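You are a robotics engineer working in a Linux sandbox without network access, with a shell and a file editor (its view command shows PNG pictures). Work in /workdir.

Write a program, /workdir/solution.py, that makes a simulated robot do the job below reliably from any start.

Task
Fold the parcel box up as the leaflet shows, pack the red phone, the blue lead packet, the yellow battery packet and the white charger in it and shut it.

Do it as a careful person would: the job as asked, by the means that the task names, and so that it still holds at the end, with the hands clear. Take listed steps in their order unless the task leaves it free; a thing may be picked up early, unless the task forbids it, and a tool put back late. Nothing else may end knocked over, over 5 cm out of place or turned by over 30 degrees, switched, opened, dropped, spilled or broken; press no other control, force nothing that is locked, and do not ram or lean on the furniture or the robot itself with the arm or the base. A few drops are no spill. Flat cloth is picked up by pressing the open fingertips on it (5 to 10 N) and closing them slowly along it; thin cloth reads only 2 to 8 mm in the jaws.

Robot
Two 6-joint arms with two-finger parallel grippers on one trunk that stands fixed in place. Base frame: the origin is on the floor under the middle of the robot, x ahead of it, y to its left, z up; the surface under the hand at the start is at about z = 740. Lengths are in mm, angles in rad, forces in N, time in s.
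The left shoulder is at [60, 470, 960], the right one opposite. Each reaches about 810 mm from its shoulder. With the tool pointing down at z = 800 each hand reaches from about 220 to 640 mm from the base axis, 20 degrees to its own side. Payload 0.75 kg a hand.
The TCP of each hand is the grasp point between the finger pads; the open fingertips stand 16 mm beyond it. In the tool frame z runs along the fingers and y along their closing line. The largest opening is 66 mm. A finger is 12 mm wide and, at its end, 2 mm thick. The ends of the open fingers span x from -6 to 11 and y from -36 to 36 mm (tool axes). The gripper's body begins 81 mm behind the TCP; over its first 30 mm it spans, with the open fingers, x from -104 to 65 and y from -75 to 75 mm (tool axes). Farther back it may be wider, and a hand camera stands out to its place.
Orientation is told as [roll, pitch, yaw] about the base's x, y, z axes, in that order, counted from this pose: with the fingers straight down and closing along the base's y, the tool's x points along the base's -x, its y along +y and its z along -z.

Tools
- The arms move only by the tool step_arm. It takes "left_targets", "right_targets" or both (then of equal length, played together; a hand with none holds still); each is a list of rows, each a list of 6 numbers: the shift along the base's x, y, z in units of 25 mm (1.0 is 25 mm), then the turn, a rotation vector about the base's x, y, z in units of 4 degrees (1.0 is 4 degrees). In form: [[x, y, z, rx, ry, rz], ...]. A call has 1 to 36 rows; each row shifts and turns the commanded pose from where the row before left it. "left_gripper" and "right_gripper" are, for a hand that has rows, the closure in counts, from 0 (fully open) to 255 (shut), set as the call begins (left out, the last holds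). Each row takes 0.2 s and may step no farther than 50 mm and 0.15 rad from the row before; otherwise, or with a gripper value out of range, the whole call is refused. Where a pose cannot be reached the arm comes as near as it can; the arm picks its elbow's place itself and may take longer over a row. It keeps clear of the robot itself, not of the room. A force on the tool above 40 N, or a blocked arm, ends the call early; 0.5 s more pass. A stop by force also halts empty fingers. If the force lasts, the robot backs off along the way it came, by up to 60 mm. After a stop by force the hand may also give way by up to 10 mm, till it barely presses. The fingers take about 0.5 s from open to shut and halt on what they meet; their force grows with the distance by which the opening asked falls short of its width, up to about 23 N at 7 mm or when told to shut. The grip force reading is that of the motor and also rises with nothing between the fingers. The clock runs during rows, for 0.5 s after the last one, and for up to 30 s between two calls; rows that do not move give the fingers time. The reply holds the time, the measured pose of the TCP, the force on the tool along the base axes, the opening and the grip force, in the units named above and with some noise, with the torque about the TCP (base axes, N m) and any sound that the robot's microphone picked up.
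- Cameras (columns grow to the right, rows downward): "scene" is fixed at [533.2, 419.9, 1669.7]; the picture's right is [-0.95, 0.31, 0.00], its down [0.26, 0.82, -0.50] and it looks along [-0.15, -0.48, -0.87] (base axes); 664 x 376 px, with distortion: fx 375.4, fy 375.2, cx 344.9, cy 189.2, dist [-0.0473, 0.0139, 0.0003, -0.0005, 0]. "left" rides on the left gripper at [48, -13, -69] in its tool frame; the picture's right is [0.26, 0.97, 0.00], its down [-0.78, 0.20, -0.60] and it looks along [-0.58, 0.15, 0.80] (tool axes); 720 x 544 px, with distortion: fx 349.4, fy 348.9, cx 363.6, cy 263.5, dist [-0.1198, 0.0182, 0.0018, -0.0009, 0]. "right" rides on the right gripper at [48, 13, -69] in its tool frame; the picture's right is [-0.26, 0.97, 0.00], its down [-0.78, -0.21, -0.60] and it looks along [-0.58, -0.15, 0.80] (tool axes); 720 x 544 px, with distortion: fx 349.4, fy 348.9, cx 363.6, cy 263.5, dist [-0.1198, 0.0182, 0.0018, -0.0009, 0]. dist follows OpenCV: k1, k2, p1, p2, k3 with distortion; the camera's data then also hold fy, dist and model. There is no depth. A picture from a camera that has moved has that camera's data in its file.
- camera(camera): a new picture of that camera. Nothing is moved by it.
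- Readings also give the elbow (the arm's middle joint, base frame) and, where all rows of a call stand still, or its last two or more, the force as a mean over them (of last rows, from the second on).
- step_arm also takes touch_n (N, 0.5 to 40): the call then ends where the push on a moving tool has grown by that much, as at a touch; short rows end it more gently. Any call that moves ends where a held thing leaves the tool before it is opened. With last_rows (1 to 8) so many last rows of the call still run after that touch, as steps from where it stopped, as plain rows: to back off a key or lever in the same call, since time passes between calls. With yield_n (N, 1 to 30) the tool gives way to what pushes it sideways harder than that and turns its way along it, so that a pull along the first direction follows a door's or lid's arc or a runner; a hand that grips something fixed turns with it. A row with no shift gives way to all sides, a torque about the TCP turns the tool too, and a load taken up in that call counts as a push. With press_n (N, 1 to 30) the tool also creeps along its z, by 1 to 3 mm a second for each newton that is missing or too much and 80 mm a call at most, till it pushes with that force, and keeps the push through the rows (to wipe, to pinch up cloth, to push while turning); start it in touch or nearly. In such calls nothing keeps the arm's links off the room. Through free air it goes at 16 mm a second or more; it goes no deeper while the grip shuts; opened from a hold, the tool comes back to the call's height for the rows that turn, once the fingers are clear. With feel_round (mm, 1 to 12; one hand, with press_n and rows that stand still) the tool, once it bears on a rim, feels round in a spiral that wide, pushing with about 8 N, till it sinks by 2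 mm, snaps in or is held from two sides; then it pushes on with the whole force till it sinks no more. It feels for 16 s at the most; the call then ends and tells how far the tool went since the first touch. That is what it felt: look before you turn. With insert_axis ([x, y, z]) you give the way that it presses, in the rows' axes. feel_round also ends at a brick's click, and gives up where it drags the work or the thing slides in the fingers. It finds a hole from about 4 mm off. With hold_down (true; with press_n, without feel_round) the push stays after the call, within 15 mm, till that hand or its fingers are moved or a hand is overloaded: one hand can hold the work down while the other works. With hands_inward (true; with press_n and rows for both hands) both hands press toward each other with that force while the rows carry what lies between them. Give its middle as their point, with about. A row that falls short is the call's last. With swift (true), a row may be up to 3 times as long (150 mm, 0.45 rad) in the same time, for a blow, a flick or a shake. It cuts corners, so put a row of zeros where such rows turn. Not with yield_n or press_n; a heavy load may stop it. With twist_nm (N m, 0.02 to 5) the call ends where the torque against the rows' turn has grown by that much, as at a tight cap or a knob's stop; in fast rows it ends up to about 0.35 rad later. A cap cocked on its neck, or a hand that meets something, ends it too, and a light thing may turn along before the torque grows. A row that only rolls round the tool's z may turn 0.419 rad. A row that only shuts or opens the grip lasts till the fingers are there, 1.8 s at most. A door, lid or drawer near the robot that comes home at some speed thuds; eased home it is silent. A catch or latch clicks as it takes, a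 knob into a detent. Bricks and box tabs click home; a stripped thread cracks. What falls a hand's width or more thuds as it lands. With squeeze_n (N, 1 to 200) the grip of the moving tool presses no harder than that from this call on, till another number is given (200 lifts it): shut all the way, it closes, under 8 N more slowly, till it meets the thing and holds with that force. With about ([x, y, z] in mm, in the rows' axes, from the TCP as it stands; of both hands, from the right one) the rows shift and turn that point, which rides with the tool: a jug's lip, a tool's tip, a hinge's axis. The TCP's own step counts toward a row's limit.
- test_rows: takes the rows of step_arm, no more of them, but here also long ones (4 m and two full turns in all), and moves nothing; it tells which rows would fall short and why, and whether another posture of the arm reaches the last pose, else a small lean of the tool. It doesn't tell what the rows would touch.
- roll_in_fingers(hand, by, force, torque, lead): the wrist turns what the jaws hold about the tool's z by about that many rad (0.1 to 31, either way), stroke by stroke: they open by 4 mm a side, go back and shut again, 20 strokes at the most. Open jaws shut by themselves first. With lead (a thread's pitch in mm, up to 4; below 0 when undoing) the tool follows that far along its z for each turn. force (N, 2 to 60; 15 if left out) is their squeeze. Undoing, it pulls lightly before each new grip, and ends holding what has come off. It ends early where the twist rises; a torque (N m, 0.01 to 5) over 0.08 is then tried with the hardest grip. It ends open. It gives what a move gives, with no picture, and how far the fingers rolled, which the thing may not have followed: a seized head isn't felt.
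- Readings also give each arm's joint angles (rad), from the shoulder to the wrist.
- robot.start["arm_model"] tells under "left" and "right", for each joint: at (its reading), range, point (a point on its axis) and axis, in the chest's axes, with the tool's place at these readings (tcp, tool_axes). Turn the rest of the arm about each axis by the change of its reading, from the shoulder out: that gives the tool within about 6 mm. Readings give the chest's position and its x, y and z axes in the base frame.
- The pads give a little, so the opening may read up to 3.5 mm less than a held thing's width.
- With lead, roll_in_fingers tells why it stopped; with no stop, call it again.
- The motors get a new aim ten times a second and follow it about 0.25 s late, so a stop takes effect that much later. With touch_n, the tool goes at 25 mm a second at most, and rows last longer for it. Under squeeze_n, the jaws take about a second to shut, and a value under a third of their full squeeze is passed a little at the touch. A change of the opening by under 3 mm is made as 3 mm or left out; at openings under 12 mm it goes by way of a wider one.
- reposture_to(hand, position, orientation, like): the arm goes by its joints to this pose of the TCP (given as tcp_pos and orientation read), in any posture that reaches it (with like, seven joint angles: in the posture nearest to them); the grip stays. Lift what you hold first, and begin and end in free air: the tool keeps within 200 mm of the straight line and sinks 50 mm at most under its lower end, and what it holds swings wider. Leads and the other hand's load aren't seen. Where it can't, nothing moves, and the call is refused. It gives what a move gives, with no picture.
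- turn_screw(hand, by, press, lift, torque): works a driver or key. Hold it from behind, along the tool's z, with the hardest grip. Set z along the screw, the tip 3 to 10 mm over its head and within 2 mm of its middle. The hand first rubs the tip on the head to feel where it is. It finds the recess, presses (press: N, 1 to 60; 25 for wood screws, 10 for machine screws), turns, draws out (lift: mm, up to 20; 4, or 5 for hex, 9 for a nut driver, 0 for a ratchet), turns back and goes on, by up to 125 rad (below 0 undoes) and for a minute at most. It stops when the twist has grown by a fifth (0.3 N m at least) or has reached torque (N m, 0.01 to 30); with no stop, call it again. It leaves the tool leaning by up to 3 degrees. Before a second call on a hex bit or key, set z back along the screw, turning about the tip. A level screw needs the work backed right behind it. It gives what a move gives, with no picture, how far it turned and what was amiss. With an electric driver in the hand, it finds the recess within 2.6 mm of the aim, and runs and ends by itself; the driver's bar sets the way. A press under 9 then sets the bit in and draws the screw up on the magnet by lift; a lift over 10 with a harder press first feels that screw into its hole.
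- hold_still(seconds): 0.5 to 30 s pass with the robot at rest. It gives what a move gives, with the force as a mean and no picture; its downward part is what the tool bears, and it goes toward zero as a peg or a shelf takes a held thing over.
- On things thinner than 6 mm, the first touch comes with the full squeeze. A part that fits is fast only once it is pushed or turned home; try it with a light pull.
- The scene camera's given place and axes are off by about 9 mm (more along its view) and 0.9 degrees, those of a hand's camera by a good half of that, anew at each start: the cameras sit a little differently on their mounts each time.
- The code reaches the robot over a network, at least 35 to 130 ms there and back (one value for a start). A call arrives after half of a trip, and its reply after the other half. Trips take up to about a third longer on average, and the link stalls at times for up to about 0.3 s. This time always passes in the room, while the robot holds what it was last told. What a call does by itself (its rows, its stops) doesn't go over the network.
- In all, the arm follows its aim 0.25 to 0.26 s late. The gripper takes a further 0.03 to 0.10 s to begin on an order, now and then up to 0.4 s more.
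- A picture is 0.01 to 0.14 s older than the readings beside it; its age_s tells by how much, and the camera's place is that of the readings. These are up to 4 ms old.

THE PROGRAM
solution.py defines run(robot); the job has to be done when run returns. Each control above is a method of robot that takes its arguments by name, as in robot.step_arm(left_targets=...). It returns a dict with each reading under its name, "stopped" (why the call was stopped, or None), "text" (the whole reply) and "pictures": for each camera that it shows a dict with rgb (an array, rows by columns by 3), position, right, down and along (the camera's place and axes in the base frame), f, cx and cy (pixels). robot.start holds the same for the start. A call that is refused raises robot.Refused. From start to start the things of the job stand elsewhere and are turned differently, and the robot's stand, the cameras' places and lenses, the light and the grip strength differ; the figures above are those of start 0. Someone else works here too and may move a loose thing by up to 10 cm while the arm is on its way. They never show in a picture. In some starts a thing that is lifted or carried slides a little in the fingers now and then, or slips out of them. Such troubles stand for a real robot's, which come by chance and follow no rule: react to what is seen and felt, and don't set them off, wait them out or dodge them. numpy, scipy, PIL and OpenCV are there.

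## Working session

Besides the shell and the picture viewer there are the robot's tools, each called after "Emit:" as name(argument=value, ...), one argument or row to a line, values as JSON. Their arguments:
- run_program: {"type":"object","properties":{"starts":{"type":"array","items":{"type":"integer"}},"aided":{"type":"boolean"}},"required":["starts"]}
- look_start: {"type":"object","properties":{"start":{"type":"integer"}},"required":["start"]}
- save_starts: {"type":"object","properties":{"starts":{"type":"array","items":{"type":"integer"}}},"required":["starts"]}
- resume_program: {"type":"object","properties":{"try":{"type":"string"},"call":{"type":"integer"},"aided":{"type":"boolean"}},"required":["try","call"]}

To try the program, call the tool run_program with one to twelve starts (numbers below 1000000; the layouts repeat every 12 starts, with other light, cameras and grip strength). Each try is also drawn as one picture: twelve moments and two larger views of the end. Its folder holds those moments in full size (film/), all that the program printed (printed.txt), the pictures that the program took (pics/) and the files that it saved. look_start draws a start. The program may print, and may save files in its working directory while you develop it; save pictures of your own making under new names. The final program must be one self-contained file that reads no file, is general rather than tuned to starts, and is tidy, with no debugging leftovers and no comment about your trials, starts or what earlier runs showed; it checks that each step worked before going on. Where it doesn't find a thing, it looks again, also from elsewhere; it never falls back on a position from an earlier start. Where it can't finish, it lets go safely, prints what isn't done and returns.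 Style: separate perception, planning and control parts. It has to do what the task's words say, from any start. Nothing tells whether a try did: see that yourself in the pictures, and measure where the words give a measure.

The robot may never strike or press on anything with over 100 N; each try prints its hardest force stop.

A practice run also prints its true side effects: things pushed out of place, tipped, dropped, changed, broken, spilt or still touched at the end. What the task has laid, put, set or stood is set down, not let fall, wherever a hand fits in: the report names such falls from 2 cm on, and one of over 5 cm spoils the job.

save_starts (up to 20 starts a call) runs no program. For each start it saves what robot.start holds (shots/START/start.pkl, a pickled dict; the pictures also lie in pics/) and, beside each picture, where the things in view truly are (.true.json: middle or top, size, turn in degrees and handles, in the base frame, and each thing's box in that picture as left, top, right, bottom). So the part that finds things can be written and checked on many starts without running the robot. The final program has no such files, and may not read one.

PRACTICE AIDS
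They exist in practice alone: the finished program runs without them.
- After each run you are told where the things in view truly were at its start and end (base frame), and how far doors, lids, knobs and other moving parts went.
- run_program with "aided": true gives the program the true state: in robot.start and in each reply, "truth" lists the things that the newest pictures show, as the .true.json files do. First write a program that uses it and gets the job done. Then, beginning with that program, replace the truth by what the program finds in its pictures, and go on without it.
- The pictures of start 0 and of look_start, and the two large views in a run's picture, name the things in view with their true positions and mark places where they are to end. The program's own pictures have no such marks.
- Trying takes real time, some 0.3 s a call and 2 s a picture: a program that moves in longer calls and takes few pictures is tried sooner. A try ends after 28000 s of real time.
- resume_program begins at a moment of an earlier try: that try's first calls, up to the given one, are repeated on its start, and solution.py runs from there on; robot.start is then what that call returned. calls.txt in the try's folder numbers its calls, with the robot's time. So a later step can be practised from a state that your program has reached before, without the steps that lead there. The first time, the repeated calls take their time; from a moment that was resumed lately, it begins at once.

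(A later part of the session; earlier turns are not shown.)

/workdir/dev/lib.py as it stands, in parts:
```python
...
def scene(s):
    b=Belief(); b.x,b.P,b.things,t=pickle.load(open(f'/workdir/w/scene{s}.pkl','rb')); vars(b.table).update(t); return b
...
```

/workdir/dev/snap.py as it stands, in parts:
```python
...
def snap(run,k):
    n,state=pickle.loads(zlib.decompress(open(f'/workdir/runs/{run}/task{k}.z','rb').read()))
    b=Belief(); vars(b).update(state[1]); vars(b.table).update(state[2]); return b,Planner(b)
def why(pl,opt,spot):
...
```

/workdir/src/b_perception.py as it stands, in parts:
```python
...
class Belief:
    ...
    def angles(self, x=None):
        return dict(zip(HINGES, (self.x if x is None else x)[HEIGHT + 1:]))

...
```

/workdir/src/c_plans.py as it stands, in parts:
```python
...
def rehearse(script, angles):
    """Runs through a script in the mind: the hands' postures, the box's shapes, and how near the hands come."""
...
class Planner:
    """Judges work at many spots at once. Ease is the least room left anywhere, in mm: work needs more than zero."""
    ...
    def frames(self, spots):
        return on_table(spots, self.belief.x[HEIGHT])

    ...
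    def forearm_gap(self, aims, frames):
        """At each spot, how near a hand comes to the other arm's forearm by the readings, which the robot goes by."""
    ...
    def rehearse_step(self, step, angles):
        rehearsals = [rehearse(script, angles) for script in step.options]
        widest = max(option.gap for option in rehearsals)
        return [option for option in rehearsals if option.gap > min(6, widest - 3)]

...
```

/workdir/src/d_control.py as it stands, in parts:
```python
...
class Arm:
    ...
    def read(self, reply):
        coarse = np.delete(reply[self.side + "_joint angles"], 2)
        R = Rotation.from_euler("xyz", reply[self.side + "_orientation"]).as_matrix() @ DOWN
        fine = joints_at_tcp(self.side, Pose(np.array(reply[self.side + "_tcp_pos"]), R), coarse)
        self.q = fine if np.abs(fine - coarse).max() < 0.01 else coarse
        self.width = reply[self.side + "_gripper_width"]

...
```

```bash
cd /workdir; cat src/e_job.py; cat dev/hook.py; cat w/dry_0.txt w/dry_6.txt
```

```text
# ======================================================================================
# The job
# ======================================================================================

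# Postures from which the hand cameras see the whole table: hand, place of the tip, azimuth and lean.
SURVEY = (("right", (450, -100, 1000), 180, 0), ("right", (420, -400, 1050), 90, 0), ("right", (380, -260, 1050), -90, 0),
          ("left", (420, 60, 1000), -90, 5), ("left", (380, 330, 1040), -90, 0), ("left", (480, 200, 1040), 0, 0),
          ("left", (430, 150, 1040), 90, 0))


class Job:
    """Goes through the steps, checks each, and does again what hasn't worked."""

    def __init__(self, robot):
        self.rig, self.belief = Rig(robot), Belief()
        self.planner = Planner(self.belief)
        self.hands = Hands(self.rig, self.belief, self.planner)

    def overviews(self, stops, lower=0):
        for side, tip, azimuth, lean in stops:
            self.hands.travel(side, joints_for(side, Pose(tip - lower * UP, tool(azimuth, lean))), OPEN)
            yield self.rig.view(side)

    def survey(self):
        """Calibrates the cameras and finds the blank, the table and the things."""
        views = [self.rig.view(side, self.rig.robot.start) for side in SIDES]
        for view in views:
            self.belief.fit_fingers(view)
        prior = self.belief.x.copy(), self.belief.P.copy()
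        for lower in (0, 40):
            self.belief.x, self.belief.P = prior[0].copy(), prior[1].copy()
            views = views[-2:] + list(self.overviews(SURVEY, lower))
            if self.belief.find_blank(views) > 100:
                break
        else:
            raise Trouble("the flat box is nowhere to be seen")
        self.belief.map_table(views)
        for name in THINGS:
            self.belief.find_on_table(name, views)
        self.belief.map_table(views)

    def locate(self, name, side="left", near=None):
        """Looks for a thing that isn't known to be on the table or in the box: first near a place, then everywhere."""
        def close_views():
            for _ in self.hands.tour(side, np.r_[near[:2], self.belief.x[HEIGHT]], 3):
                yield self.hands.observe(side)[0]

        if name in self.belief.things or name in self.belief.packed:
            return
        for view in itertools.chain(close_views() if near is not None else [], self.overviews(SURVEY[::-1], 30)):
            if self.belief.find_in_box(name, [view]) or self.belief.find_on_table(name, [view]):
                return
        raise Trouble(f"the {name} is nowhere to be seen")

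    def bring_near(self, name):
        """Pulls a thing to where a hand can take it, if need be; returns whether one can now."""
        if not self.planner.grasps(name):
            plan = self.planner.pull(name)
            if plan:
                self.hands.pull(name, *plan)
        return bool(self.planner.grasps(name))

    def move_aside(self, blocked, spots):
        """Takes the first of the things that are in the way to a place clear of the box at all these spots."""
        name = next(name for k, name in enumerate(THINGS) if blocked >> k & 1)
        if not self.bring_near(name):
            raise Trouble(f"no hand can take the {name}")
        grasp, spot = self.planner.free_spot(name, self.planner.grasps(name), spots)
        frame = on_table(spot, self.belief.x[HEIGHT])
        self.hands.take(name, grasp)
        self.hands.travel(grasp.side, self.hands.joints(grasp.side, carried(frame, grasp_aim(name, grasp, CARRY))))
        self.hands.perform(set_down(name, grasp, frame), WORLD)
        self.belief.things[name] = spot

    def arrange(self, steps):
        """Brings the box to where the first step, and as many after it as can be, is within reach; returns its script."""
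        drags = 0
        for _ in range(12):
            goal, script, blocked = self.planner.work_spot(steps, drags)
            if script and not blocked:
                return script
            spots = [self.belief.spot]
            if goal is not None:
                holds, way, crossed = self.planner.drag(goal)
                blocked, spots = blocked | crossed, [*way, goal]
            for side in SIDES:
                self.hands.withdraw(side)
            if blocked:
                self.move_aside(blocked, np.array(spots))
            else:
                self.hands.drag(holds, way)
                drags += 1
        raise Trouble("the box can't be brought within reach")

    def recover(self, trouble, hinges=()):
        """Lets go after a mishap and finds out how things stand; returns whether these hinges could be made out."""
        print(f"Trying again: {trouble}.")
        last = {side: self.hands.tip(side).p for side in SIDES if self.hands.loads[side]}
        self.let_go()
        self.belief.loosen(SPOT, (6, 6, 3))
        self.belief.suppose({name: (-10, self.belief.angle(name), 124) for name in hinges})
        for side, names in [("left", ())] + [(side, hinges) for side in SIDES if hinges]:
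            with contextlib.suppress(Trouble):
                self.hands.look(side, names)
        for name in THINGS:
            self.locate(name, *next(iter(last.items()), ()))
        guesses = {name: self.belief.unsure.pop(name).angle for name in hinges if name in self.belief.unsure}
        for name, angle in guesses.items():
            self.belief.expect(name, angle, 8)
        self.hands.angles.update(guesses)
        return not guesses

    def fold(self, steps):
        """Does the first of these steps."""
        step = steps[0]
        for attempt in range(5):
            try:
                self.hands.perform(self.arrange(steps)(self.hands.angles))
            except Trouble as trouble:
                if not self.recover(trouble, list(step.least)):
                    continue
            if all(self.belief.angle(name) >= least - min(3 * attempt, 6) for name, least in step.least.items()):
                return
        raise Trouble(f"could not {step.name}")

    def pack_next(self):
        """Packs the first thing that can be taken."""
        waiting = [name for name in THINGS if name not in self.belief.packed]
        name = next((name for name in waiting if self.bring_near(name)), waiting[0])
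        steps = [self.planner.stow_step(other) for other in sorted(waiting, key=name.__ne__)]
        if not steps[0].options:
            raise Trouble(f"no hand can take the {name}")
        self.hands.perform(self.arrange([step for step in steps if step.options])(self.hands.angles))
        side = min(SIDES, key=lambda side: np.linalg.norm(self.hands.tip(side).p - self.belief.frame.p))
        self.belief.packed[name] = np.r_[THINGS[name].berth, 0]
        if not self.belief.find_in_box(name, [self.hands.observe(side)[0]]):
            del self.belief.packed[name]
            self.locate(name, side, self.belief.frame.p)

    def pack(self):
        self.let_go()
        for _ in range(14):
            for name in THINGS:
                self.locate(name)
            if len(self.belief.packed) == len(THINGS):
                return
            try:
                self.pack_next()
            except Trouble as trouble:
                self.recover(trouble)
        raise Trouble("could not pack the " + " and the ".join(name for name in THINGS if name not in self.belief.packed))

    def let_go(self):
        """Opens the hands and backs them away; one that is in the other's way gets a second turn."""
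        for side in SIDES * 2:
            with contextlib.suppress(Stopped):
                self.hands.withdraw(side, OPEN)
            self.hands.loads[side] = None

    def tasks(self):
        """All that has to be done, in order, as (name, function)."""
        yield "find the box and the things", self.survey
        for k, step in enumerate(FOLDING):
            yield step.name, lambda k=k: self.fold(FOLDING[k:])
        yield "pack the things", self.pack
        for k, step in enumerate(CLOSING):
            yield step.name, lambda k=k: self.fold(CLOSING[k:])


def run(robot):
    job = Job(robot)
    tasks = list(job.tasks())
    try:
        while tasks:
            tasks[0][1]()
            del tasks[0]
        print("The box is packed and shut.")
    except (Trouble, robot.Refused) as trouble:
        print(f"Giving up: {trouble}. Not done: {'; '.join(name for name, _ in tasks)}.")
    try:
        job.let_go()
        for side in SIDES:
            job.hands.park(side)
    except (Trouble, robot.Refused) as trouble:
        print(f"The hands stay where they are: {trouble}.")
import pickle, time, zlib, traceback, os
np.set_printoptions(precision=0, suppress=True, linewidth=250)
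def short(k): return ''.join(w[0] for w in k.split()) if ' ' in k else k
class Proxy:
    def __init__(s, robot, n=0): s.r=robot; s.start=robot.start; s.Refused=robot.Refused; s.n=n; s.truth={}; s.last=robot.start; s.note(robot.start)
    def note(s, r):
        if r.get('truth'): s.truth={t['name'].replace('parcel box ','').replace('lid wing','wing').replace('lid flap','flap'):t for t in r['truth']}
    def __getattr__(s, name):
        def call(**k):
            r=getattr(s.r,name)(**k); s.n+=1; s.last=r; s.note(r)
            with open('texts.txt','a') as f: print(f'#{s.n}',name,{a:(np.round(np.sum(v,0)*([25]*3+[4]*3)).tolist(),len(v)) if 'targets' in a else v for a,v in k.items()},'|',r['text'].split('truth')[0].replace('\n',' | '),file=f)
            extra=[l for l in r['text'].split('\n') if l.startswith('heard') or 'short by' in l]
            if r['stopped'] or extra: LOG(f"#{s.n} ! {(r['stopped'] or '')[:90]} {str(extra).replace('hand out of reach, approached as far as the arm can:','')}")
            return r
        return call
def LOG(*a):
    with open('log.txt','a') as f: print(*a,file=f)
def dev_run(robot, resume=None, stop=None, fix=False, most=4, calls=600):
    P=Proxy(robot); job=Job(P); first=0; looks=[]; T0=time.time()
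    if resume:
        first=resume[1]; P.n,state=pickle.loads(zlib.decompress(open(f'/workdir/runs/{resume[0]}/task{first}.z','rb').read()))
        for obj,d in zip((job.rig,job.belief,job.belief.table,job.hands),state): vars(obj).update(d)
    b,h,rig=job.belief,job.hands,job.rig; n0=P.n
    for k,g in b.unsure.items():
        if len(g)==2: b.unsure[k]=Guess(*g,b.angle(k),0.)
    def state(): return [{k:v for k,v in vars(o).items() if k not in('robot','rig','belief','planner','table') and not callable(v)} for o in (rig,b,b.table,h)]
    def errs():
        T=P.truth; o=''
        if 'parcel box' in T: t=T['parcel box']; o=f"d{np.r_[b.spot[:2]-t['centre'][:2],wrap(b.spot[2]-t['yaw'])]} "
        return o+' '.join(f"{short(k)}={T[k]['now']:.0f}"+(f"({b.angle(k):.0f}{'?'*(k in b.unsure)})" if abs(b.angle(k)-T[k]['now'])>2.5 or k in b.unsure else '') for k in HINGES if k in T and (abs(T[k]['now'])>2 or abs(b.angle(k))>2))
    view0=rig.view
    def view(side,reply=None):
        v=view0(side,reply)
        looks.append(dict(n=P.n,side=side,joints=v.joints,widths=v.widths,gains=rig.gains[side],truth=P.truth,load=h.loads[side],belief=pickle.dumps({k:v for k,v in vars(b).items() if k!='table' and not callable(v)})))
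        return v
    rig.view=view; obs0=h.observe
    def observe(side,search=False):
        t=time.process_time(); v,ok=obs0(side,search); LOG(f"#{P.n} look {side[0]} {'ok' if ok else 'BAD'} {errs()}"+(f' t{time.process_time()-t:.0f}' if time.process_time()-t>4 else ''))
        if fix:
            for k in HINGES:
                if k in P.truth and k not in b.unsure and abs(P.truth[k]['now']-b.angle(k))>6 and b.doubt(k)>0: b.expect(k,P.truth[k]['now'],3); LOG('   FIXED',k)
            h.angles.update(b.angles())
        return v,ok
    h.observe=observe; fol0=h.follow
    def follow(side,aims,*a,**k):
        try: fol0(side,aims,*a,**k)
        finally: f=b.frame; arm=rig.arms[side]; tip=h.tip(side); LOG(f"#{P.n}   {side[0]} {(tip.p-f.p)@f.R} e{(tip.p-aims[-1].p)@f.R} F{np.array(P.last[side+'_ft_force'])@f.R} ff{aims[-1].force@f.R} w{arm.width:.0f} g{P.last[side+'_grasp_force']:.0f}")
    h.follow=follow
    def traced(obj,name,say):
        f0=getattr(obj,name)
        def f(*a):
            r=f0(*a); LOG(f'#{P.n} {name}',say(r,*a)); return r
        setattr(obj,name,f)
    def thing(r,name,views):
        t=P.truth.get(name); s=b.things.get(name)
        return name,r,s,b.packed.get(name),t and (t['centre'],t['yaw'],t['tilt'])
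    traced(b,'find_on_table',thing); traced(b,'find_in_box',thing)
    traced(h,'drag',lambda r,holds,way:f"{[tuple(x[:7]) for x in holds]} {way[0]} {way[-1]} got {b.spot}"); traced(h,'hold',lambda r,*holds:f'{[tuple(x[:7]) for x in holds]} {b.spot}')
    rec0=job.recover
    troubles=[]
    def recover(t,*a):
        LOG(f'#{P.n} TROUBLE',t); troubles.append(t)
        if len(troubles)>most or P.n-n0>calls: raise RuntimeError('too much trouble')
        return rec0(t,*a)
    job.recover=recover; marks=[]
    try:
        for k,(name,f) in list(enumerate(job.tasks()))[first:stop]:
            open(f'task{k}.z','wb').write(zlib.compress(pickle.dumps((P.n,state())))); LOG(f'== {k} {name} #{P.n} t{time.time()-T0:.0f}'); marks.append(k)
            f()
        print('DONE')
    except Exception as e:
        print('FAILED in',marks[-1],repr(e)); LOG('FAILED',traceback.format_exc())
    try:
        open(f'task{marks[-1]+1}.z','wb').write(zlib.compress(pickle.dumps((P.n,state())))); LOG(f'== end #{P.n} t{time.time()-T0:.0f}')
        job.let_go()
        for side in SIDES: h.park(side)
    except Exception as e: print('let go',repr(e))
    pickle.dump(looks,open('looks.pkl','wb'))
== 0 [ 300. -148.  115.] calls 363 rows 4301 pics 89 t42
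  pull red phone ('left', 200, 35, 0) [638. 121. 116.] -> [608. 104.  86.]
  aside red phone [638. 121. 116.] -> [680. 260.  90.]
  aside blue lead packet [549. 208.  30.] -> [660. 360.  90.]
  aside yellow battery packet [ 607. -122.  151.] -> [ 300. -480.    0.]
  aside white charger [527.  48.  28.] -> [560. 260.   0.]
  drag l front wall60,-110 az225 l15 s0 + r left side-130,0 az225 l30 s0 -> [433.  -2. 172.]
  drag r base60,0 az180 l0 s0 -> [380. -55. 172.]
  drag l base0,0 az90 l15 s180 -> [428.  35. 172.]
  drag l base60,0 az0 l0 s0 -> [416. -25. 172.]
  drag r base0,0 az45 l0 s0 -> [392.   5. 172.]
  drag r back wall60,115 az90 l0 s0 -> [464. 110. 172.]
fold in the left wing t1 gap/room [ 5. 28.]
  drag r back wall60,115 az90 l0 s0 -> [404.  35. 172.]
== 1 [442. -50. 190.] calls 96 rows 1109 pics 26 t15
  drag l inner wall60,-170 az270 l0 s0 + r lid0,170 az270 l0 s0 -> [ 416. -130.  185.]
  drag r base0,0 az270 l0 s0 -> [368. -85. 185.]
FAIL crease the inner wall: there is no place on the table at which the hands can crease the inner wall
== 2 [356. -37. 162.] calls 355 rows 3951 pics 93 t38
  aside red phone [319. 237.  72.] -> [340. 500.  90.]
  aside yellow battery packet [575. 292.  94.] -> [600. 320.  60.]
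  aside white charger [442. 218. 138.] -> [520. 420. 150.]
  drag l base60,0 az225 l0 s0 + r lid-60,250 az270 l0 s0 -> [428. 110. 185.]
  drag r back wall60,115 az90 l0 s0 -> [ 416. -145.  185.]
  drag r base0,0 az270 l0 s0 -> [ 356. -100.  185.]
  drag r base0,0 az270 l0 s0 -> [ 332. -100.  185.]
  drag r base0,0 az270 l15 s0 -> [428. -10. 185.]
  drag r back wall-60,115 az90 l0 s0 -> [416.  20. 185.]
  drag r back wall60,115 az90 l0 s0 -> [404.  95. 185.]
fold in the right wing t2 gap/room [ 5.  25.7]
  drag l back wall60,115 az270 l0 s0 -> [380.  80. 185.]
fold in the left wing t2 gap/room [ 5. 16.]
== 3 [ 404. -123.  206.] calls 316 rows 3410 pics 83 t28
  drag l front wall60,-110 az180 l0 s0 + r lid0,170 az270 l0 s0 -> [ 428. -130.  180.]
  aside red phone [285. 128.  68.] -> [320. 340. 120.]
  aside yellow battery packet [459. 171. 153.] -> [460. 400. 120.]
  drag r base0,0 az270 l0 s0 -> [416. -25. 180.]
  drag r base-60,0 az180 l15 s180 -> [392.   5. 180.]
  drag r back wall60,115 az90 l0 s0 -> [416.  95. 180.]
fold in the right wing t3 gap/room [ 5. 18.]
  drag l back wall60,115 az90 l0 s0 -> [392.  80. 180.]
== 4 [417. -31. 153.] calls 299 rows 3422 pics 81 t22
  drag l inner wall60,-170 az225 l0 s0 + r lid0,170 az270 l0 s0 -> [ 416. -130.  185.]
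  drag r base0,0 az270 l0 s0 -> [416. -40. 185.]
  drag r base-60,0 az180 l15 s0 -> [380. -10. 185.]
  drag r back wall60,115 az90 l0 s0 -> [392.  80. 185.]
fold in the left wing t1 gap/room [ 5.  77.3]
== 5 [ 349. -114.  190.] calls 379 rows 4116 pics 100 t57
  aside yellow battery packet [460. 106.  34.] -> [480. 180.  60.]
  drag l inner wall-60,-170 az180 l15 s0 + r back wall-60,115 az270 l0 s0 -> [ 428. -100.  180.]
  drag r base0,0 az270 l0 s0 -> [ 404. -115.  180.]
  drag r base0,0 az270 l0 s0 -> [344. -85. 180.]
  aside red phone [319. 161.  78.] -> [520. 300.  60.]
  aside yellow battery packet [480. 180.  60.] -> [600. 380.  60.]
  drag l inner wall-60,-170 az180 l0 s0 + r back wall-60,115 az270 l0 s0 -> [344.  50. 140.]
  drag l base0,0 az270 l0 s0 -> [344.  50. 140.]
  drag l base0,0 az270 l0 s0 -> [344.  50. 140.]
  drag l base0,0 az270 l0 s0 -> [344.  50. 140.]
  drag l base60,0 az180 l0 s0 + r lid-60,250 az45 l30 s180 -> [428. -10. 180.]
  drag r back wall-60,115 az90 l0 s0 -> [404.  20. 180.]
  drag r back wall60,115 az90 l0 s0 -> [404. 125. 180.]
fold in the right wing t3 gap/room [5.  6.5]
fold in the left wing t1 gap/room [ 5. 26.]
  drag l back wall60,115 az90 l0 s0 -> [368.  95. 180.]
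== 6 [ 348. -172.  182.] calls 314 rows 3519 pics 82 t34
  drag r base0,0 az270 l0 s0 -> [ 428. -130.  182.]
  aside red phone [325. 131. 112.] -> [540. 280. 120.]
  aside yellow battery packet [516. 135.  78.] -> [620. 400.  60.]
  drag r base0,0 az270 l0 s0 -> [416. -25. 182.]
  drag r base-60,0 az180 l15 s180 -> [392.   5. 182.]
  drag r back wall60,115 az90 l0 s0 -> [404.  80. 182.]
fold in the right wing t4 gap/room [ 5.  14.9]
== 7 [380.  -5. 188.] calls 303 rows 3436 pics 84 t26
  drag r base0,0 az270 l0 s0 -> [ 428. -130.  188.]
  drag r base0,0 az270 l0 s0 -> [ 392. -175.  188.]
  drag r base0,0 az270 l0 s0 -> [428. -25. 188.]
  drag r back wall-60,115 az90 l0 s0 -> [404.   5. 188.]
  drag r back wall60,115 az90 l0 s0 -> [380. 140. 188.]
fold in the right wing t3 gap/room [ 5.  13.1]
  drag l back wall60,115 az90 l0 s0 -> [356. 110. 188.]
fold in the left wing t2 gap/room [ 5. 26.]
  drag r back wall60,115 az90 l0 s0 -> [380.  65. 188.]
== 8 [ 385. -166.  166.] calls 354 rows 4005 pics 89 t49
  aside red phone [424.  98.  76.] -> [600. 360.  60.]
  aside blue lead packet [431. 278.  22.] -> [300. 420.   0.]
  pull yellow battery packet ('left', 140, 15, 180) [567. 117. 138.] -> [507. 117. 138.]
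  aside yellow battery packet [567. 117. 138.] -> [440. 400.  90.]
  aside white charger [278. 235.  38.] -> [660. 220. 270.]
  drag l inner wall60,-170 az225 l0 s0 + r lid0,170 az270 l0 s0 -> [428. 125. 180.]
  drag l base0,0 az225 l0 s0 -> [404.  20. 180.]
  drag l base60,0 az0 l0 s0 -> [428.   5. 180.]
  drag r back wall-60,115 az90 l0 s0 -> [404.  20. 180.]
  drag r back wall60,115 az90 l0 s0 -> [416.  95. 180.]
fold in the right wing t3 gap/room [ 5. 18.]
fold in the left wing t1 gap/room [ 5. 16.]
  drag r back wall60,115 az90 l0 s0 -> [404.  65. 180.]
== 9 [439. -56. 178.] calls 301 rows 3446 pics 83 t24
  drag r base0,0 az270 l0 s0 -> [ 416. -130.  178.]
  drag r base0,0 az270 l0 s0 -> [356. -70. 178.]
  drag r base0,0 az0 l0 s0 -> [416. -10. 178.]
  drag r back wall-60,115 az90 l0 s0 -> [404.  20. 178.]
  drag r back wall60,115 az90 l0 s0 -> [428.  95. 178.]
fold in the right wing t3 gap/room [ 5. 21.]
fold in the left wing t1 gap/room [ 5. 41.]
  drag r back wall60,115 az90 l0 s0 -> [404.  65. 178.]
== 10 [ 450. -157.  210.] calls 305 rows 3304 pics 82 t25
  drag l inner wall60,-170 az180 l0 s0 + r lid0,170 az270 l0 s0 -> [ 428. -130.  180.]
  aside red phone [377. 120.  84.] -> [380. 380.  90.]
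  drag r base0,0 az270 l0 s0 -> [416. -25. 180.]
  drag r base-60,0 az180 l15 s180 -> [392.   5. 180.]
  drag r back wall60,115 az90 l0 s0 -> [416.  95. 180.]
fold in the right wing t3 gap/room [ 5. 18.]
  drag l back wall60,115 az90 l0 s0 -> [392.  80. 180.]
== 11 [ 430. -115.  178.] calls 321 rows 3572 pics 83 t30
  drag r base0,0 az270 l0 s0 -> [ 404. -130.  178.]
  aside red phone [401. 222.  88.] -> [400. 280.  90.]
  aside yellow battery packet [575. 162. -12.] -> [420. 400.   0.]
  drag r base0,0 az270 l0 s0 -> [416. -10. 178.]
  drag r base-60,0 az180 l15 s180 -> [392.   5. 178.]
  drag r back wall60,115 az90 l0 s0 -> [440. 125. 178.]
  drag r back wall60,115 az90 l0 s0 -> [416.  65. 178.]
```

```bash
cd /workdir; cat dev/lib.py; cat dev/snap.py; cat src/a_model.py | sed -n 1,140p
```

```text
import glob,pickle,sys,time
for f in sorted(glob.glob('/workdir/src/*.py')): exec(compile(open(f).read(),f,'exec'))
np.set_printoptions(precision=1,suppress=True,linewidth=200)
def qstart(r,h):
    p=np.array(r[h+'_tcp_pos']); R=Rotation.from_euler('xyz',r[h+'_orientation']).as_matrix()@DOWN
    return joints_for(h,Pose(p+16*R[:,2],R))
def startview(st,h):
    pic=st['pictures'][h]; return View(h,pic,{s:qstart(st,s) for s in SIDES},{s:st[s+'_gripper_width'] for s in SIDES},grey_balance(pic['rgb']))
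def img(v):
    t=np.exp(v.light); r=t*(1/3-v.green/3+v.warm/2); b=t*(1/3-v.green/3-v.warm/2); g=t*(1/3+2*v.green/3)
    im=np.clip(np.dstack([b,g,r]),0,255); im=255*(im/255)**.75; im[v.hidden]*=[1,.6,.6]; return im.astype('u1')
def draw(b,v,x=None,k=.6,tag=''):
    x=b.x if x is None else x; im=cv2.resize(img(v),None,fx=k,fy=k,interpolation=cv2.INTER_AREA); e,s=b.support(v,x)
    for uv,t,q in zip(e.uv,e.on_table,s): cv2.circle(im,tuple((uv*k*4).astype(int)),5,((0,255,0) if t else (255,255,0)) if q>.4 else (0,0,255),-1,cv2.LINE_AA,2)
    im=im[::-1,::-1].copy(); cv2.putText(im,tag,(3,14),0,.45,(0,255,255),1,cv2.LINE_AA); return im
def sheet(ims,cols,path='/workdir/w/a.png'):
    ims=list(ims)
    while len(ims)%cols: ims.append(0*ims[0])
    cv2.imwrite(path,np.vstack([np.hstack(ims[i:i+cols]) for i in range(0,len(ims),cols)]))
def views_of(run,s,name='survey.pkl'):
    D=pickle.load(open(f'/workdir/runs/{run}_start{s}/{name}','rb')); G={}; V=[]
    for e in D:
        G[e['c']]=grey_balance(e['pic']['rgb'],G.get(e['c'])); V.append(View(e['c'],e['pic'],e['q'],e['width'],G[e['c']]))
    return D,V
def truth0(s):
    import json
    T={}
    for f in glob.glob(f'/workdir/shots/{s}/pics/*.true.json'):
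        for t in json.load(open(f))['things']: T[t['name']]=t
    return T
def scene(s):
    b=Belief(); b.x,b.P,b.things,t=pickle.load(open(f'/workdir/w/scene{s}.pkl','rb')); vars(b.table).update(t); return b
def mapimg(b,tag='',extra=()):
    t=b.table; im=np.zeros(t.SHAPE+(3,),'u1'); im[t.headroom<0]=(0,0,120); im[t.bare]=150; im[t.under(b.box_bodies())]=(90,150,200); im[t.under(b.thing_bodies())]=(255,80,0); im[(195-50)//5]=(0,255,0)
    for bodies,c in extra: m=t.under(bodies); im[m&~shrink(m,1)]=c
    im=cv2.resize(im[::-1,::-1],None,fx=1.5,fy=1.5,interpolation=cv2.INTER_NEAREST); cv2.putText(im,tag,(3,14),0,.45,(0,255,255),1,cv2.LINE_AA); return im
"""loads a task snapshot: snap(run,k) -> belief, planner"""
exec(open('/workdir/dev/lib.py').read())
import types,zlib
m=sys.modules['prog']=types.ModuleType('prog'); m.__dict__.update(globals())
def snap(run,k):
    n,state=pickle.loads(zlib.decompress(open(f'/workdir/runs/{run}/task{k}.z','rb').read()))
    b=Belief(); vars(b).update(state[1]); vars(b.table).update(state[2]); return b,Planner(b)
def why(pl,opt,spot):
    fr=pl.frames(np.array([spot],float)); bits=pl.thing_map(); out=[]
    for k,(side,aim,width,joined) in enumerate(opt.postures):
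        tips=compose(fr,aim); q=joints_for(side,tips,pl.belief.calibration(side))
        lim=150*(np.minimum(q-JOINT_LOW-[0,0,0,0,0.1,0],JOINT_HIGH-q)[0]-0.04); st=606*(1-np.cos((q[0,2]-0.196)/2))-7
        pts=place(fr,corners_of(hand_bodies(aim,width)))
        out+= [(np.nan_to_num(st,nan=-99),f'{side[0]}{k} stretch'),(np.nan_to_num(lim.min(),nan=-99),f'{side[0]}{k} q{lim.argmin()}'),(pl.room(pts)[0],f'{side[0]}{k} room')]
    out+=[(pl.judge_box(opt.shapes,fr,bits)[0][0],'box'),(opt.gap+4,'gap')]+[(pl.forearm_gap(p,fr)[0],'forearm') for p in opt.passes]
    return [(round(float(a),1),b) for a,b in sorted(out)[:4]]
def easemap(pl,step,yaw_=180,xs=range(340,470,12),ys=range(-20,200,15),angles=None):
    R=pl.rehearse_step(step,angles or pl.belief.angles()); spots=np.array([(x,y,yaw_) for x in xs for y in ys],float)
    k,e,met=pl.judge_options(R,spots,pl.thing_map()); print('     '+' '.join(f'{y:4d}' for y in ys))
    for i,x in enumerate(xs): print(x,' ',' '.join(f'{v:4.0f}' if v>-20 else '   .' for v in e.reshape(len(xs),-1)[i]))
    j=e.argmax(); print(step.name,'best',spots[j],k[j],why(pl,R[k[j]],spots[j])); return R
"""Folds a flat parcel box with two arms, packs four things in it and shuts it.

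Parts: models (arms, hands, box, things), perception, planning, control, and the job itself.
Lengths are in mm, forces in N, joint angles in rad, hinge and tool angles in degrees.

Box frame: origin on the table under the middle of the base, x across, y toward the lid, z up.
Tip frame: the tool frame moved forward to the fingertips.
"""
import contextlib
import functools
import itertools
import re
from collections import namedtuple

import cv2
import numpy as np
from scipy import ndimage
from scipy.spatial import ConvexHull
from scipy.spatial.transform import Rotation


# ======================================================================================
# Models
# ======================================================================================

class Trouble(Exception):
    """A step cannot be done as planned."""


Pose = namedtuple("Pose", "p R")
UP = np.array([0.0, 0.0, 1.0])
TABLE = 740.0


def turn(vector):
    return Rotation.from_rotvec(vector).as_matrix()


def turn_vector(R):
    return Rotation.from_matrix(R).as_rotvec()


def about(axis, angle):
    """Rotation(s) by angle (rad) about the coordinate axis 0, 1 or 2."""
    c, s = np.cos(angle), np.sin(angle)
    i, j = (axis + 1) % 3, (axis + 2) % 3
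    R = np.zeros(np.shape(angle) + (3, 3))
    R[..., axis, axis] = 1
    R[..., i, i] = R[..., j, j] = c
    R[..., j, i], R[..., i, j] = s, -s
    return R


def pitch(degrees):
    return about(1, np.radians(degrees))


def yaw(degrees):
    return about(2, np.radians(degrees))


def cos_sin(degrees):
    return np.cos(np.radians(degrees)), np.sin(np.radians(degrees))


def wrap(degrees):
    return (degrees + 180) % 360 - 180


def rotate(R, v):
    return (R @ np.asarray(v, float)[..., None])[..., 0]


def compose(a, b):
    return Pose(a.p + rotate(a.R, b.p), a.R @ b.R)


def place(pose, points):
    """Points given in a pose's frame, told in the outer frame."""
    return np.asarray(points, float) @ np.swapaxes(pose.R, -1, -2) + pose.p[..., None, :]


def on_table(spot, height=TABLE):
    """The frame(s) of a thing that lies at spot = (x, y, yaw)."""
    spot = np.asarray(spot, float)
    return Pose(np.stack([spot[..., 0], spot[..., 1], np.full(spot.shape[:-1], height)], -1), yaw(spot[..., 2]))


class Solid:
    """A convex body: its corners, its face planes, and points spread along its edges."""

    def __init__(self, corners, spacing=8.0):
        self.corners = np.array(corners, float)
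        planes = ConvexHull(self.corners).equations
        self.planes = planes[np.unique(planes.round(4) + 0.0, axis=0, return_index=True)[1]]
        touches = np.abs(self.corners @ self.planes[:, :3].T + self.planes[:, 3]) < 1e-3
        points, tangents, faces, edges = [], [], [], []
        for a, b in itertools.combinations(range(len(self.corners)), 2):
            shared = np.flatnonzero(touches[a] & touches[b])
            span = self.corners[b] - self.corners[a]
            length = np.linalg.norm(span)
            if len(shared) == 2 and length > 5:
                count = max(1, int(length / spacing))
                points += [self.corners[a] + span * (k + 0.5) / count for k in range(count)]
                tangents += [span / length] * count
                faces += [shared] * count
                edges += [a * 32 + b] * count
        self.points, self.tangents, self.faces, self.edges = map(np.array, (points, tangents, faces, edges))
        self.probes = np.concatenate([self.corners, self.points[::max(1, round(16 / spacing))]])

    def outline(self, eye):
        """Which edge points lie on the silhouette, seen from eye (in the body's frame)."""
        facing = self.planes[:, :3] @ eye + self.planes[:, 3] > 0
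        return facing[self.faces[:, 0]] != facing[self.faces[:, 1]]

    def hit(self, eye, rays):
        """How far along each ray the body begins (inf where it is missed)."""
        rate = rays @ self.planes[:, :3].T
        t = -(self.planes[:, :3] @ eye + self.planes[:, 3]) / np.where(np.abs(rate) < 1e-9, 1e-9, rate)
        enter = np.where(rate < 0, t, -np.inf).max(1)
        leave = np.where(rate >= 0, t, np.inf).min(1)
        return np.where((enter < leave) & (enter > 0), enter, np.inf)

    def distance(self, points):
        """A lower bound of the points' distance from the body."""
        return (points @ self.planes[:, :3].T + self.planes[:, 3]).max(-1)


def block(low, high, spacing=8.0):
    return Solid(list(itertools.product(*zip(low, high))), spacing)


# ---- arms ----

SIDES = ("left", "right")
OTHER = {"left": "right", "right": "left"}
HANDED = {"left": -1.0, "right": 1.0}
SHOULDER = {"left": np.array([60.0, 470, 960]), "right": np.array([60.0, -470, 960])}
JOINT_LOW = np.array([-3.054, -1.815, 0.035, -3.054, 0.0, -3.054])
JOINT_HIGH = np.array([3.054, 1.2217, 3.1067, 3.054, 2.199, 3.054])
```

```bash
cd /workdir; cat > w/t7.py <<'EOF'
exec(open('/workdir/dev/snap.py').read())
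def angles_before(k):
    a=dict(scene(1).angles()); a={n:0. for n in a}
    for step in (FOLDING+CLOSING)[:k]: a=rehearse(step.options[0],a).angles
    return a
if __name__=='__main__':
  for s in (1,5,9):
    b=scene(s); pl=Planner(b); b.things={}
    step=FOLDING[6]; a=angles_before(6)
    R=pl.rehearse_step(step,a)
    for k,opt in enumerate(R):
        for spot in ((404,-40,180),(430,-10,180),(380,-85,180)):
            fr=pl.frames(np.array([spot],float))
            print(s,k,spot,'gap',round(opt.gap),why(pl,opt,spot)[:2],np.array([pl.forearm_gap(p,fr)[0]+20 for p in opt.passes]).round().astype(int))
EOF
python w/t7.py
```

```text
1 0 (404, -40, 180) gap 14 [(-9.4, 'forearm'), (17.6, 'gap')] [143 123 119  55  11  75 108 109 103  90  83  73  73 135]
1 0 (430, -10, 180) gap 14 [(-10.7, 'forearm'), (17.6, 'gap')] [142 122 118  54   9  74 107 108 102  89  82  72  72 134]
1 0 (380, -85, 180) gap 14 [(-8.2, 'forearm'), (-3.1, 'l7 q1')] [144 124 120  56  12  76 110 111 105  92  84  74  74 136]
1 1 (404, -40, 180) gap 14 [(-10.2, 'forearm'), (15.4, 'l7 q1')] [143 122 118  54  10  74 108 109 103  90  82  72  72 135]
1 1 (430, -10, 180) gap 14 [(-11.5, 'forearm'), (17.6, 'gap')] [141 121 117  53   8  73 106 108 101  88  81  71  71 134]
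1 1 (380, -85, 180) gap 14 [(-8.7, 'forearm'), (-7.5, 'l7 q1')] [144 124 120  55  11  76 109 110 104  91  84  74  74 136]
5 0 (404, -40, 180) gap 14 [(-3.5, 'forearm'), (17.6, 'gap')] [150 131 127  61  17  83 117 118 110  98  90  80  80 144]
5 0 (430, -10, 180) gap 14 [(-4.8, 'forearm'), (17.6, 'gap')] [149 130 126  59  15  81 115 116 109  96  88  78  78 142]
5 0 (380, -85, 180) gap 14 [(-2.2, 'forearm'), (-1.3, 'l7 q1')] [152 133 129  62  18  84 118 119 112  99  91  81  81 145]
5 1 (404, -40, 180) gap 14 [(-2.6, 'forearm'), (16.9, 'l7 q1')] [150 131 127  61  17  83 117 118 111  98  90  80  80 144]
5 1 (430, -10, 180) gap 14 [(-3.9, 'forearm'), (17.6, 'gap')] [149 130 126  60  16  82 115 117 109  97  89  78  78 142]
5 1 (380, -85, 180) gap 14 [(-5.6, 'l7 q1'), (-1.4, 'forearm')] [152 133 129  63  19  85 118 120 112 100  92  81  81 145]
9 0 (404, -40, 180) gap 14 [(4.2, 'forearm'), (17.6, 'gap')] [155 135 132  66  24  85 120 120 116 103  96  83  83 152]
9 0 (430, -10, 180) gap 14 [(3.7, 'forearm'), (17.6, 'gap')] [155 135 131  67  24  85 120 120 116 103  96  83  83 151]
9 0 (380, -85, 180) gap 14 [(-0.7, 'l7 q1'), (4.6, 'forearm')] [154 135 131  66  25  85 120 120 116 104  96  82  82 152]
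9 1 (404, -40, 180) gap 14 [(3.8, 'forearm'), (16.8, 'l7 q1')] [155 135 131  66  24  85 120 120 116 103  96  83  83 152]
9 1 (430, -10, 180) gap 14 [(3.3, 'forearm'), (17.6, 'gap')] [155 135 131  66  23  85 120 120 116 103  96  83  83 152]
9 1 (380, -85, 180) gap 14 [(-4.7, 'l7 q1'), (3.9, 'l7 stretch')] [154 135 131  66  24  85 120 120 116 103  96  82  82 153]
```

```bash
cd /workdir; sed -n 140,315p src/a_model.py
```

```text
JOINT_HIGH = np.array([3.054, 1.2217, 3.1067, 3.054, 2.199, 3.054])
JOINT_AXES = (2, 1, 1, 2, 1, 2)
LINKS = np.array([[0, 0, 0], [59.5, 0, 300], [0, 0, 200], [0, 0, 100], [0, 0, 104.8], [0, 0, 111]])
TIP_AHEAD = 16.0
DOWN = np.diag([-1.0, 1, -1])

# An arm's calibration: how the real arm differs from the one that the readings assume.
ZEROS, FOOT, FOOT_TILT, LENGTHS = slice(0, 6), slice(6, 9), slice(9, 11), slice(11, 14)
CAMERA, CAMERA_TURN, REST, REST_TURN = slice(14, 17), slice(17, 20), slice(20, 23), slice(23, 26)
CALIBRATION_SIGMA = np.r_[0.02, 0.015, 0.015, 0.05, 0.05, 0.05, [3.5] * 3, [0.007] * 2, [1.0] * 3,
                          3.5, 3.5, 7.0, [0.006] * 3, [0.8] * 3, [0.002] * 3]
AS_READ = np.zeros(26)


def arm_chain(side, q, calibration=AS_READ):
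    """The tip's pose, and each joint's place and axis, for one posture or a row of them."""
    links = LINKS.copy()
    links[[1, 2, 5], 2] += calibration[LENGTHS]
    blank = np.zeros(np.shape(q)[:-1] + (1,))
    p, R = blank + SHOULDER[side] + calibration[FOOT], blank[..., None] + turn(np.r_[calibration[FOOT_TILT], 0])
    places, axes = [], []
    for angle, axis, link in zip((q + calibration[ZEROS]).T, JOINT_AXES, links):
        sign = HANDED[side] if axis == 2 else 1
        places.append(p)
        axes.append(sign * R[..., axis])
        R = R @ about(axis, sign * angle)
        p = p + R @ link
    return Pose(p + calibration[REST], turn(calibration[REST_TURN]) @ R), np.array(places), np.array(axes)


def tip_pose(side, q, calibration=AS_READ):
    return arm_chain(side, q, calibration)[0]


def jacobian(side, q):
    tip, places, axes = arm_chain(side, q)
    return np.vstack([np.cross(axes, tip.p - places).T, axes.T])


def joints_for(side, pose, calibration=AS_READ):
    """Joint readings, elbow up and wrist bent down, that put the tip at the pose(s); nan out of reach."""
    foot = turn(np.r_[calibration[FOOT_TILT], 0])
    R = foot.T @ turn(-calibration[REST_TURN]) @ pose.R
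    upper, fore, hand = np.array([300, 300, 215.8]) + calibration[LENGTHS]
    wrist = (pose.p - calibration[REST] - calibration[FOOT] - SHOULDER[side]) @ foot - hand * R[..., 2]
    crank, upper = np.arctan2(LINKS[1, 0], upper), np.hypot(LINKS[1, 0], upper)
    bend = ((wrist ** 2).sum(-1) - upper ** 2 - fore ** 2) / (2 * upper * fore)
    bend = np.arccos(np.where(np.abs(bend) < 1, bend, np.nan))
    swing = np.arctan2(wrist[..., 1], wrist[..., 0])
    slope = np.arctan2(np.hypot(wrist[..., 0], wrist[..., 1]), wrist[..., 2])
    lift = slope - np.arctan2(fore * np.sin(bend), upper + fore * np.cos(bend)) - crank
    M = np.swapaxes(about(2, swing) @ about(1, lift + bend + crank), -1, -2) @ R
    s = HANDED[side]
    return np.stack([s * swing, lift, bend + crank, s * np.arctan2(M[..., 1, 2], M[..., 0, 2]),
                     np.arccos(np.clip(M[..., 2, 2], -1, 1)), s * np.arctan2(M[..., 2, 1], -M[..., 2, 0])],
                    -1) - calibration[ZEROS]


# ---- hands (tip frame) ----

OPEN = 66.0
TIP_BACK, TIP_FRONT, TIP_MIDDLE = -1.7, 8.0, 3.1
# Cross sections of a finger: depth behind the tip, x from, x to, y from, y to (y from its pad outward).
FINGER_SECTIONS = ((0, TIP_BACK, TIP_FRONT, 0, 3), (40, -16.5, 16.1, 4.2, 20.4), (88, -30, 36, 5, 38))
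HAND_BODY = [block((-30, -75, -122), (30, 75, -88)), block((-105, -21, -148), (-30, 21, -100)),
             block((30, -28, -107), (62, 28, -85)), block((-30, -30, -216), (30, 30, -122))]
DECK = block((-200, -610, 770), (195, 610, 833), 200)


def finger(sign, sections, spacing=8.0):
    return Solid([(x, sign * y, -depth) for depth, *span in sections for x in span[:2] for y in span[2:]], spacing)


FINGER_ENDS = {sign: finger(sign, FINGER_SECTIONS[:2], 3.0) for sign in (-1, 1)}
FINGER_ROOTS = {sign: finger(sign, FINGER_SECTIONS[1:]) for sign in (-1, 1)}


def finger_pose(tip, sign, width):
    return Pose(tip.p + tip.R[:, 1] * sign * width / 2, tip.R)


def hand_bodies(tip, width):
    """The hand as (solid, pose) pairs, fingers first."""
    fingers = [(part[sign], finger_pose(tip, sign, width)) for sign in (-1, 1) for part in (FINGER_ENDS, FINGER_ROOTS)]
    return fingers + [(solid, tip) for solid in HAND_BODY]


# ---- the box (flat, in the box frame) ----

CARD = 2.6
SIDE_X, SIDE_LENGTH, EAR_Y = 101.5, 55.1, 78.3
FRONT_Y, TOP_Y, INNER_Y, INNER_EDGE = -81.7, -136.7, -143.3, -196.2
BACK_Y, LID_Y, FLAP_Y, FLAP_EDGE = 81.6, 136.8, 290.5, 339.0
WING_X, WING_LENGTH = 98.0, 47.5

Panel = namedtuple("Panel", "parent hinge axis solid")


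def panel(parent, hinge, outward, outline):
    solid = Solid([(x, y, z) for x, y in outline for z in (0, CARD)])
    return Panel(parent, np.r_[hinge, CARD / 2], np.cross(np.r_[outward, 0], UP), solid)


def strip(half_width, near, far, far_half_width=None):
    tapered = far_half_width or half_width
    return [(-half_width, near), (half_width, near), (tapered, far), (-tapered, far)]


def side_name(sx):
    return "right side" if sx > 0 else "left side"


def wing_name(sx):
    return "right wing" if sx > 0 else "left wing"


def ear_name(sx, sy):
    return f"{'right' if sx > 0 else 'left'} {'back' if sy > 0 else 'front'} ear"


def box_panels():
    ear = [(105, EAR_Y), (154.7, EAR_Y), (154.7, 118), (144, 137.5), (105, 137.5)]
    wing = [(WING_X, 143), (108, 144.5), (117, 150.5), (126.5, 161), (136.5, 177.5), (145.5, 197),
            (145.5, 266.5), (WING_X, 283.5)]
    panels = {
        "base": panel(None, (0, 0), (0, 1), strip(SIDE_X, FRONT_Y, BACK_Y)),
        "front wall": panel("base", (0, FRONT_Y), (0, -1), strip(102.8, FRONT_Y, TOP_Y)),
        "wall top": panel("front wall", (0, TOP_Y), (0, -1), strip(96.7, TOP_Y, INNER_Y)),
        "inner wall": panel("wall top", (0, INNER_Y), (0, -1), strip(96.7, INNER_Y, INNER_EDGE)),
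        "back wall": panel("base", (0, BACK_Y), (0, 1), strip(102.8, BACK_Y, LID_Y)),
        "lid": panel("back wall", (0, LID_Y), (0, 1), strip(WING_X, LID_Y, FLAP_Y)),
        "flap": panel("lid", (0, FLAP_Y), (0, 1), strip(94, FLAP_Y, FLAP_EDGE, 82)),
    }
    for sx in (1, -1):
        side = [(sx * x, y) for x in (SIDE_X, SIDE_X + SIDE_LENGTH) for y in (-EAR_Y, EAR_Y)]
        panels[side_name(sx)] = panel("base", (sx * SIDE_X, 0), (sx, 0), side)
        panels[wing_name(sx)] = panel("lid", (sx * WING_X, 0), (sx, 0), [(sx * x, y) for x, y in wing])
        for sy in (1, -1):
            panels[ear_name(sx, sy)] = panel(side_name(sx), (0, sy * EAR_Y), (0, sy), [(sx * x, sy * y) for x, y in ear])
    return panels


PANELS = box_panels()
HINGES = [name for name in PANELS if name != "base"]


def panel_poses(angles, frame=Pose(np.zeros(3), np.eye(3))):
    """Where each flat panel is carried by the hinge angles (a dict; those left out are flat)."""
    poses = {"base": frame}
    for name in HINGES:
        parent, hinge, axis, _ = PANELS[name]
        R = turn(axis * np.radians(angles.get(name, 0.0)))
        poses[name] = compose(poses[parent], Pose(hinge - R @ hinge, R))
    return poses


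def carried_by(hinge):
    """The panels that turn with a hinge."""
    names = [hinge]
    for name in HINGES:
        if PANELS[name].parent in names:
            names.append(name)
    return names


# ---- the things to pack: width, length and height, and their place in the box ----

Thing = namedtuple("Thing", "size berth")
THINGS = {
    "red phone": Thing((49, 112, 17), (49, 5)),
    "blue lead packet": Thing((42, 85, 20), (-3, -14)),
    "yellow battery packet": Thing((44, 66, 16), (-52, 32)),
    "white charger": Thing((40, 52, 24), (-52, -32)),
}
THING_SOLIDS = {name: block((-w / 2, -l / 2, 0), (w / 2, l / 2, h)) for name, ((w, l, h), _) in THINGS.items()}
THING_TOPS = {name: block((1 - w / 2, 1 - l / 2, h - 1), (w / 2 - 1, l / 2 - 1, h)) for name, ((w, l, h), _) in THINGS.items()}
```

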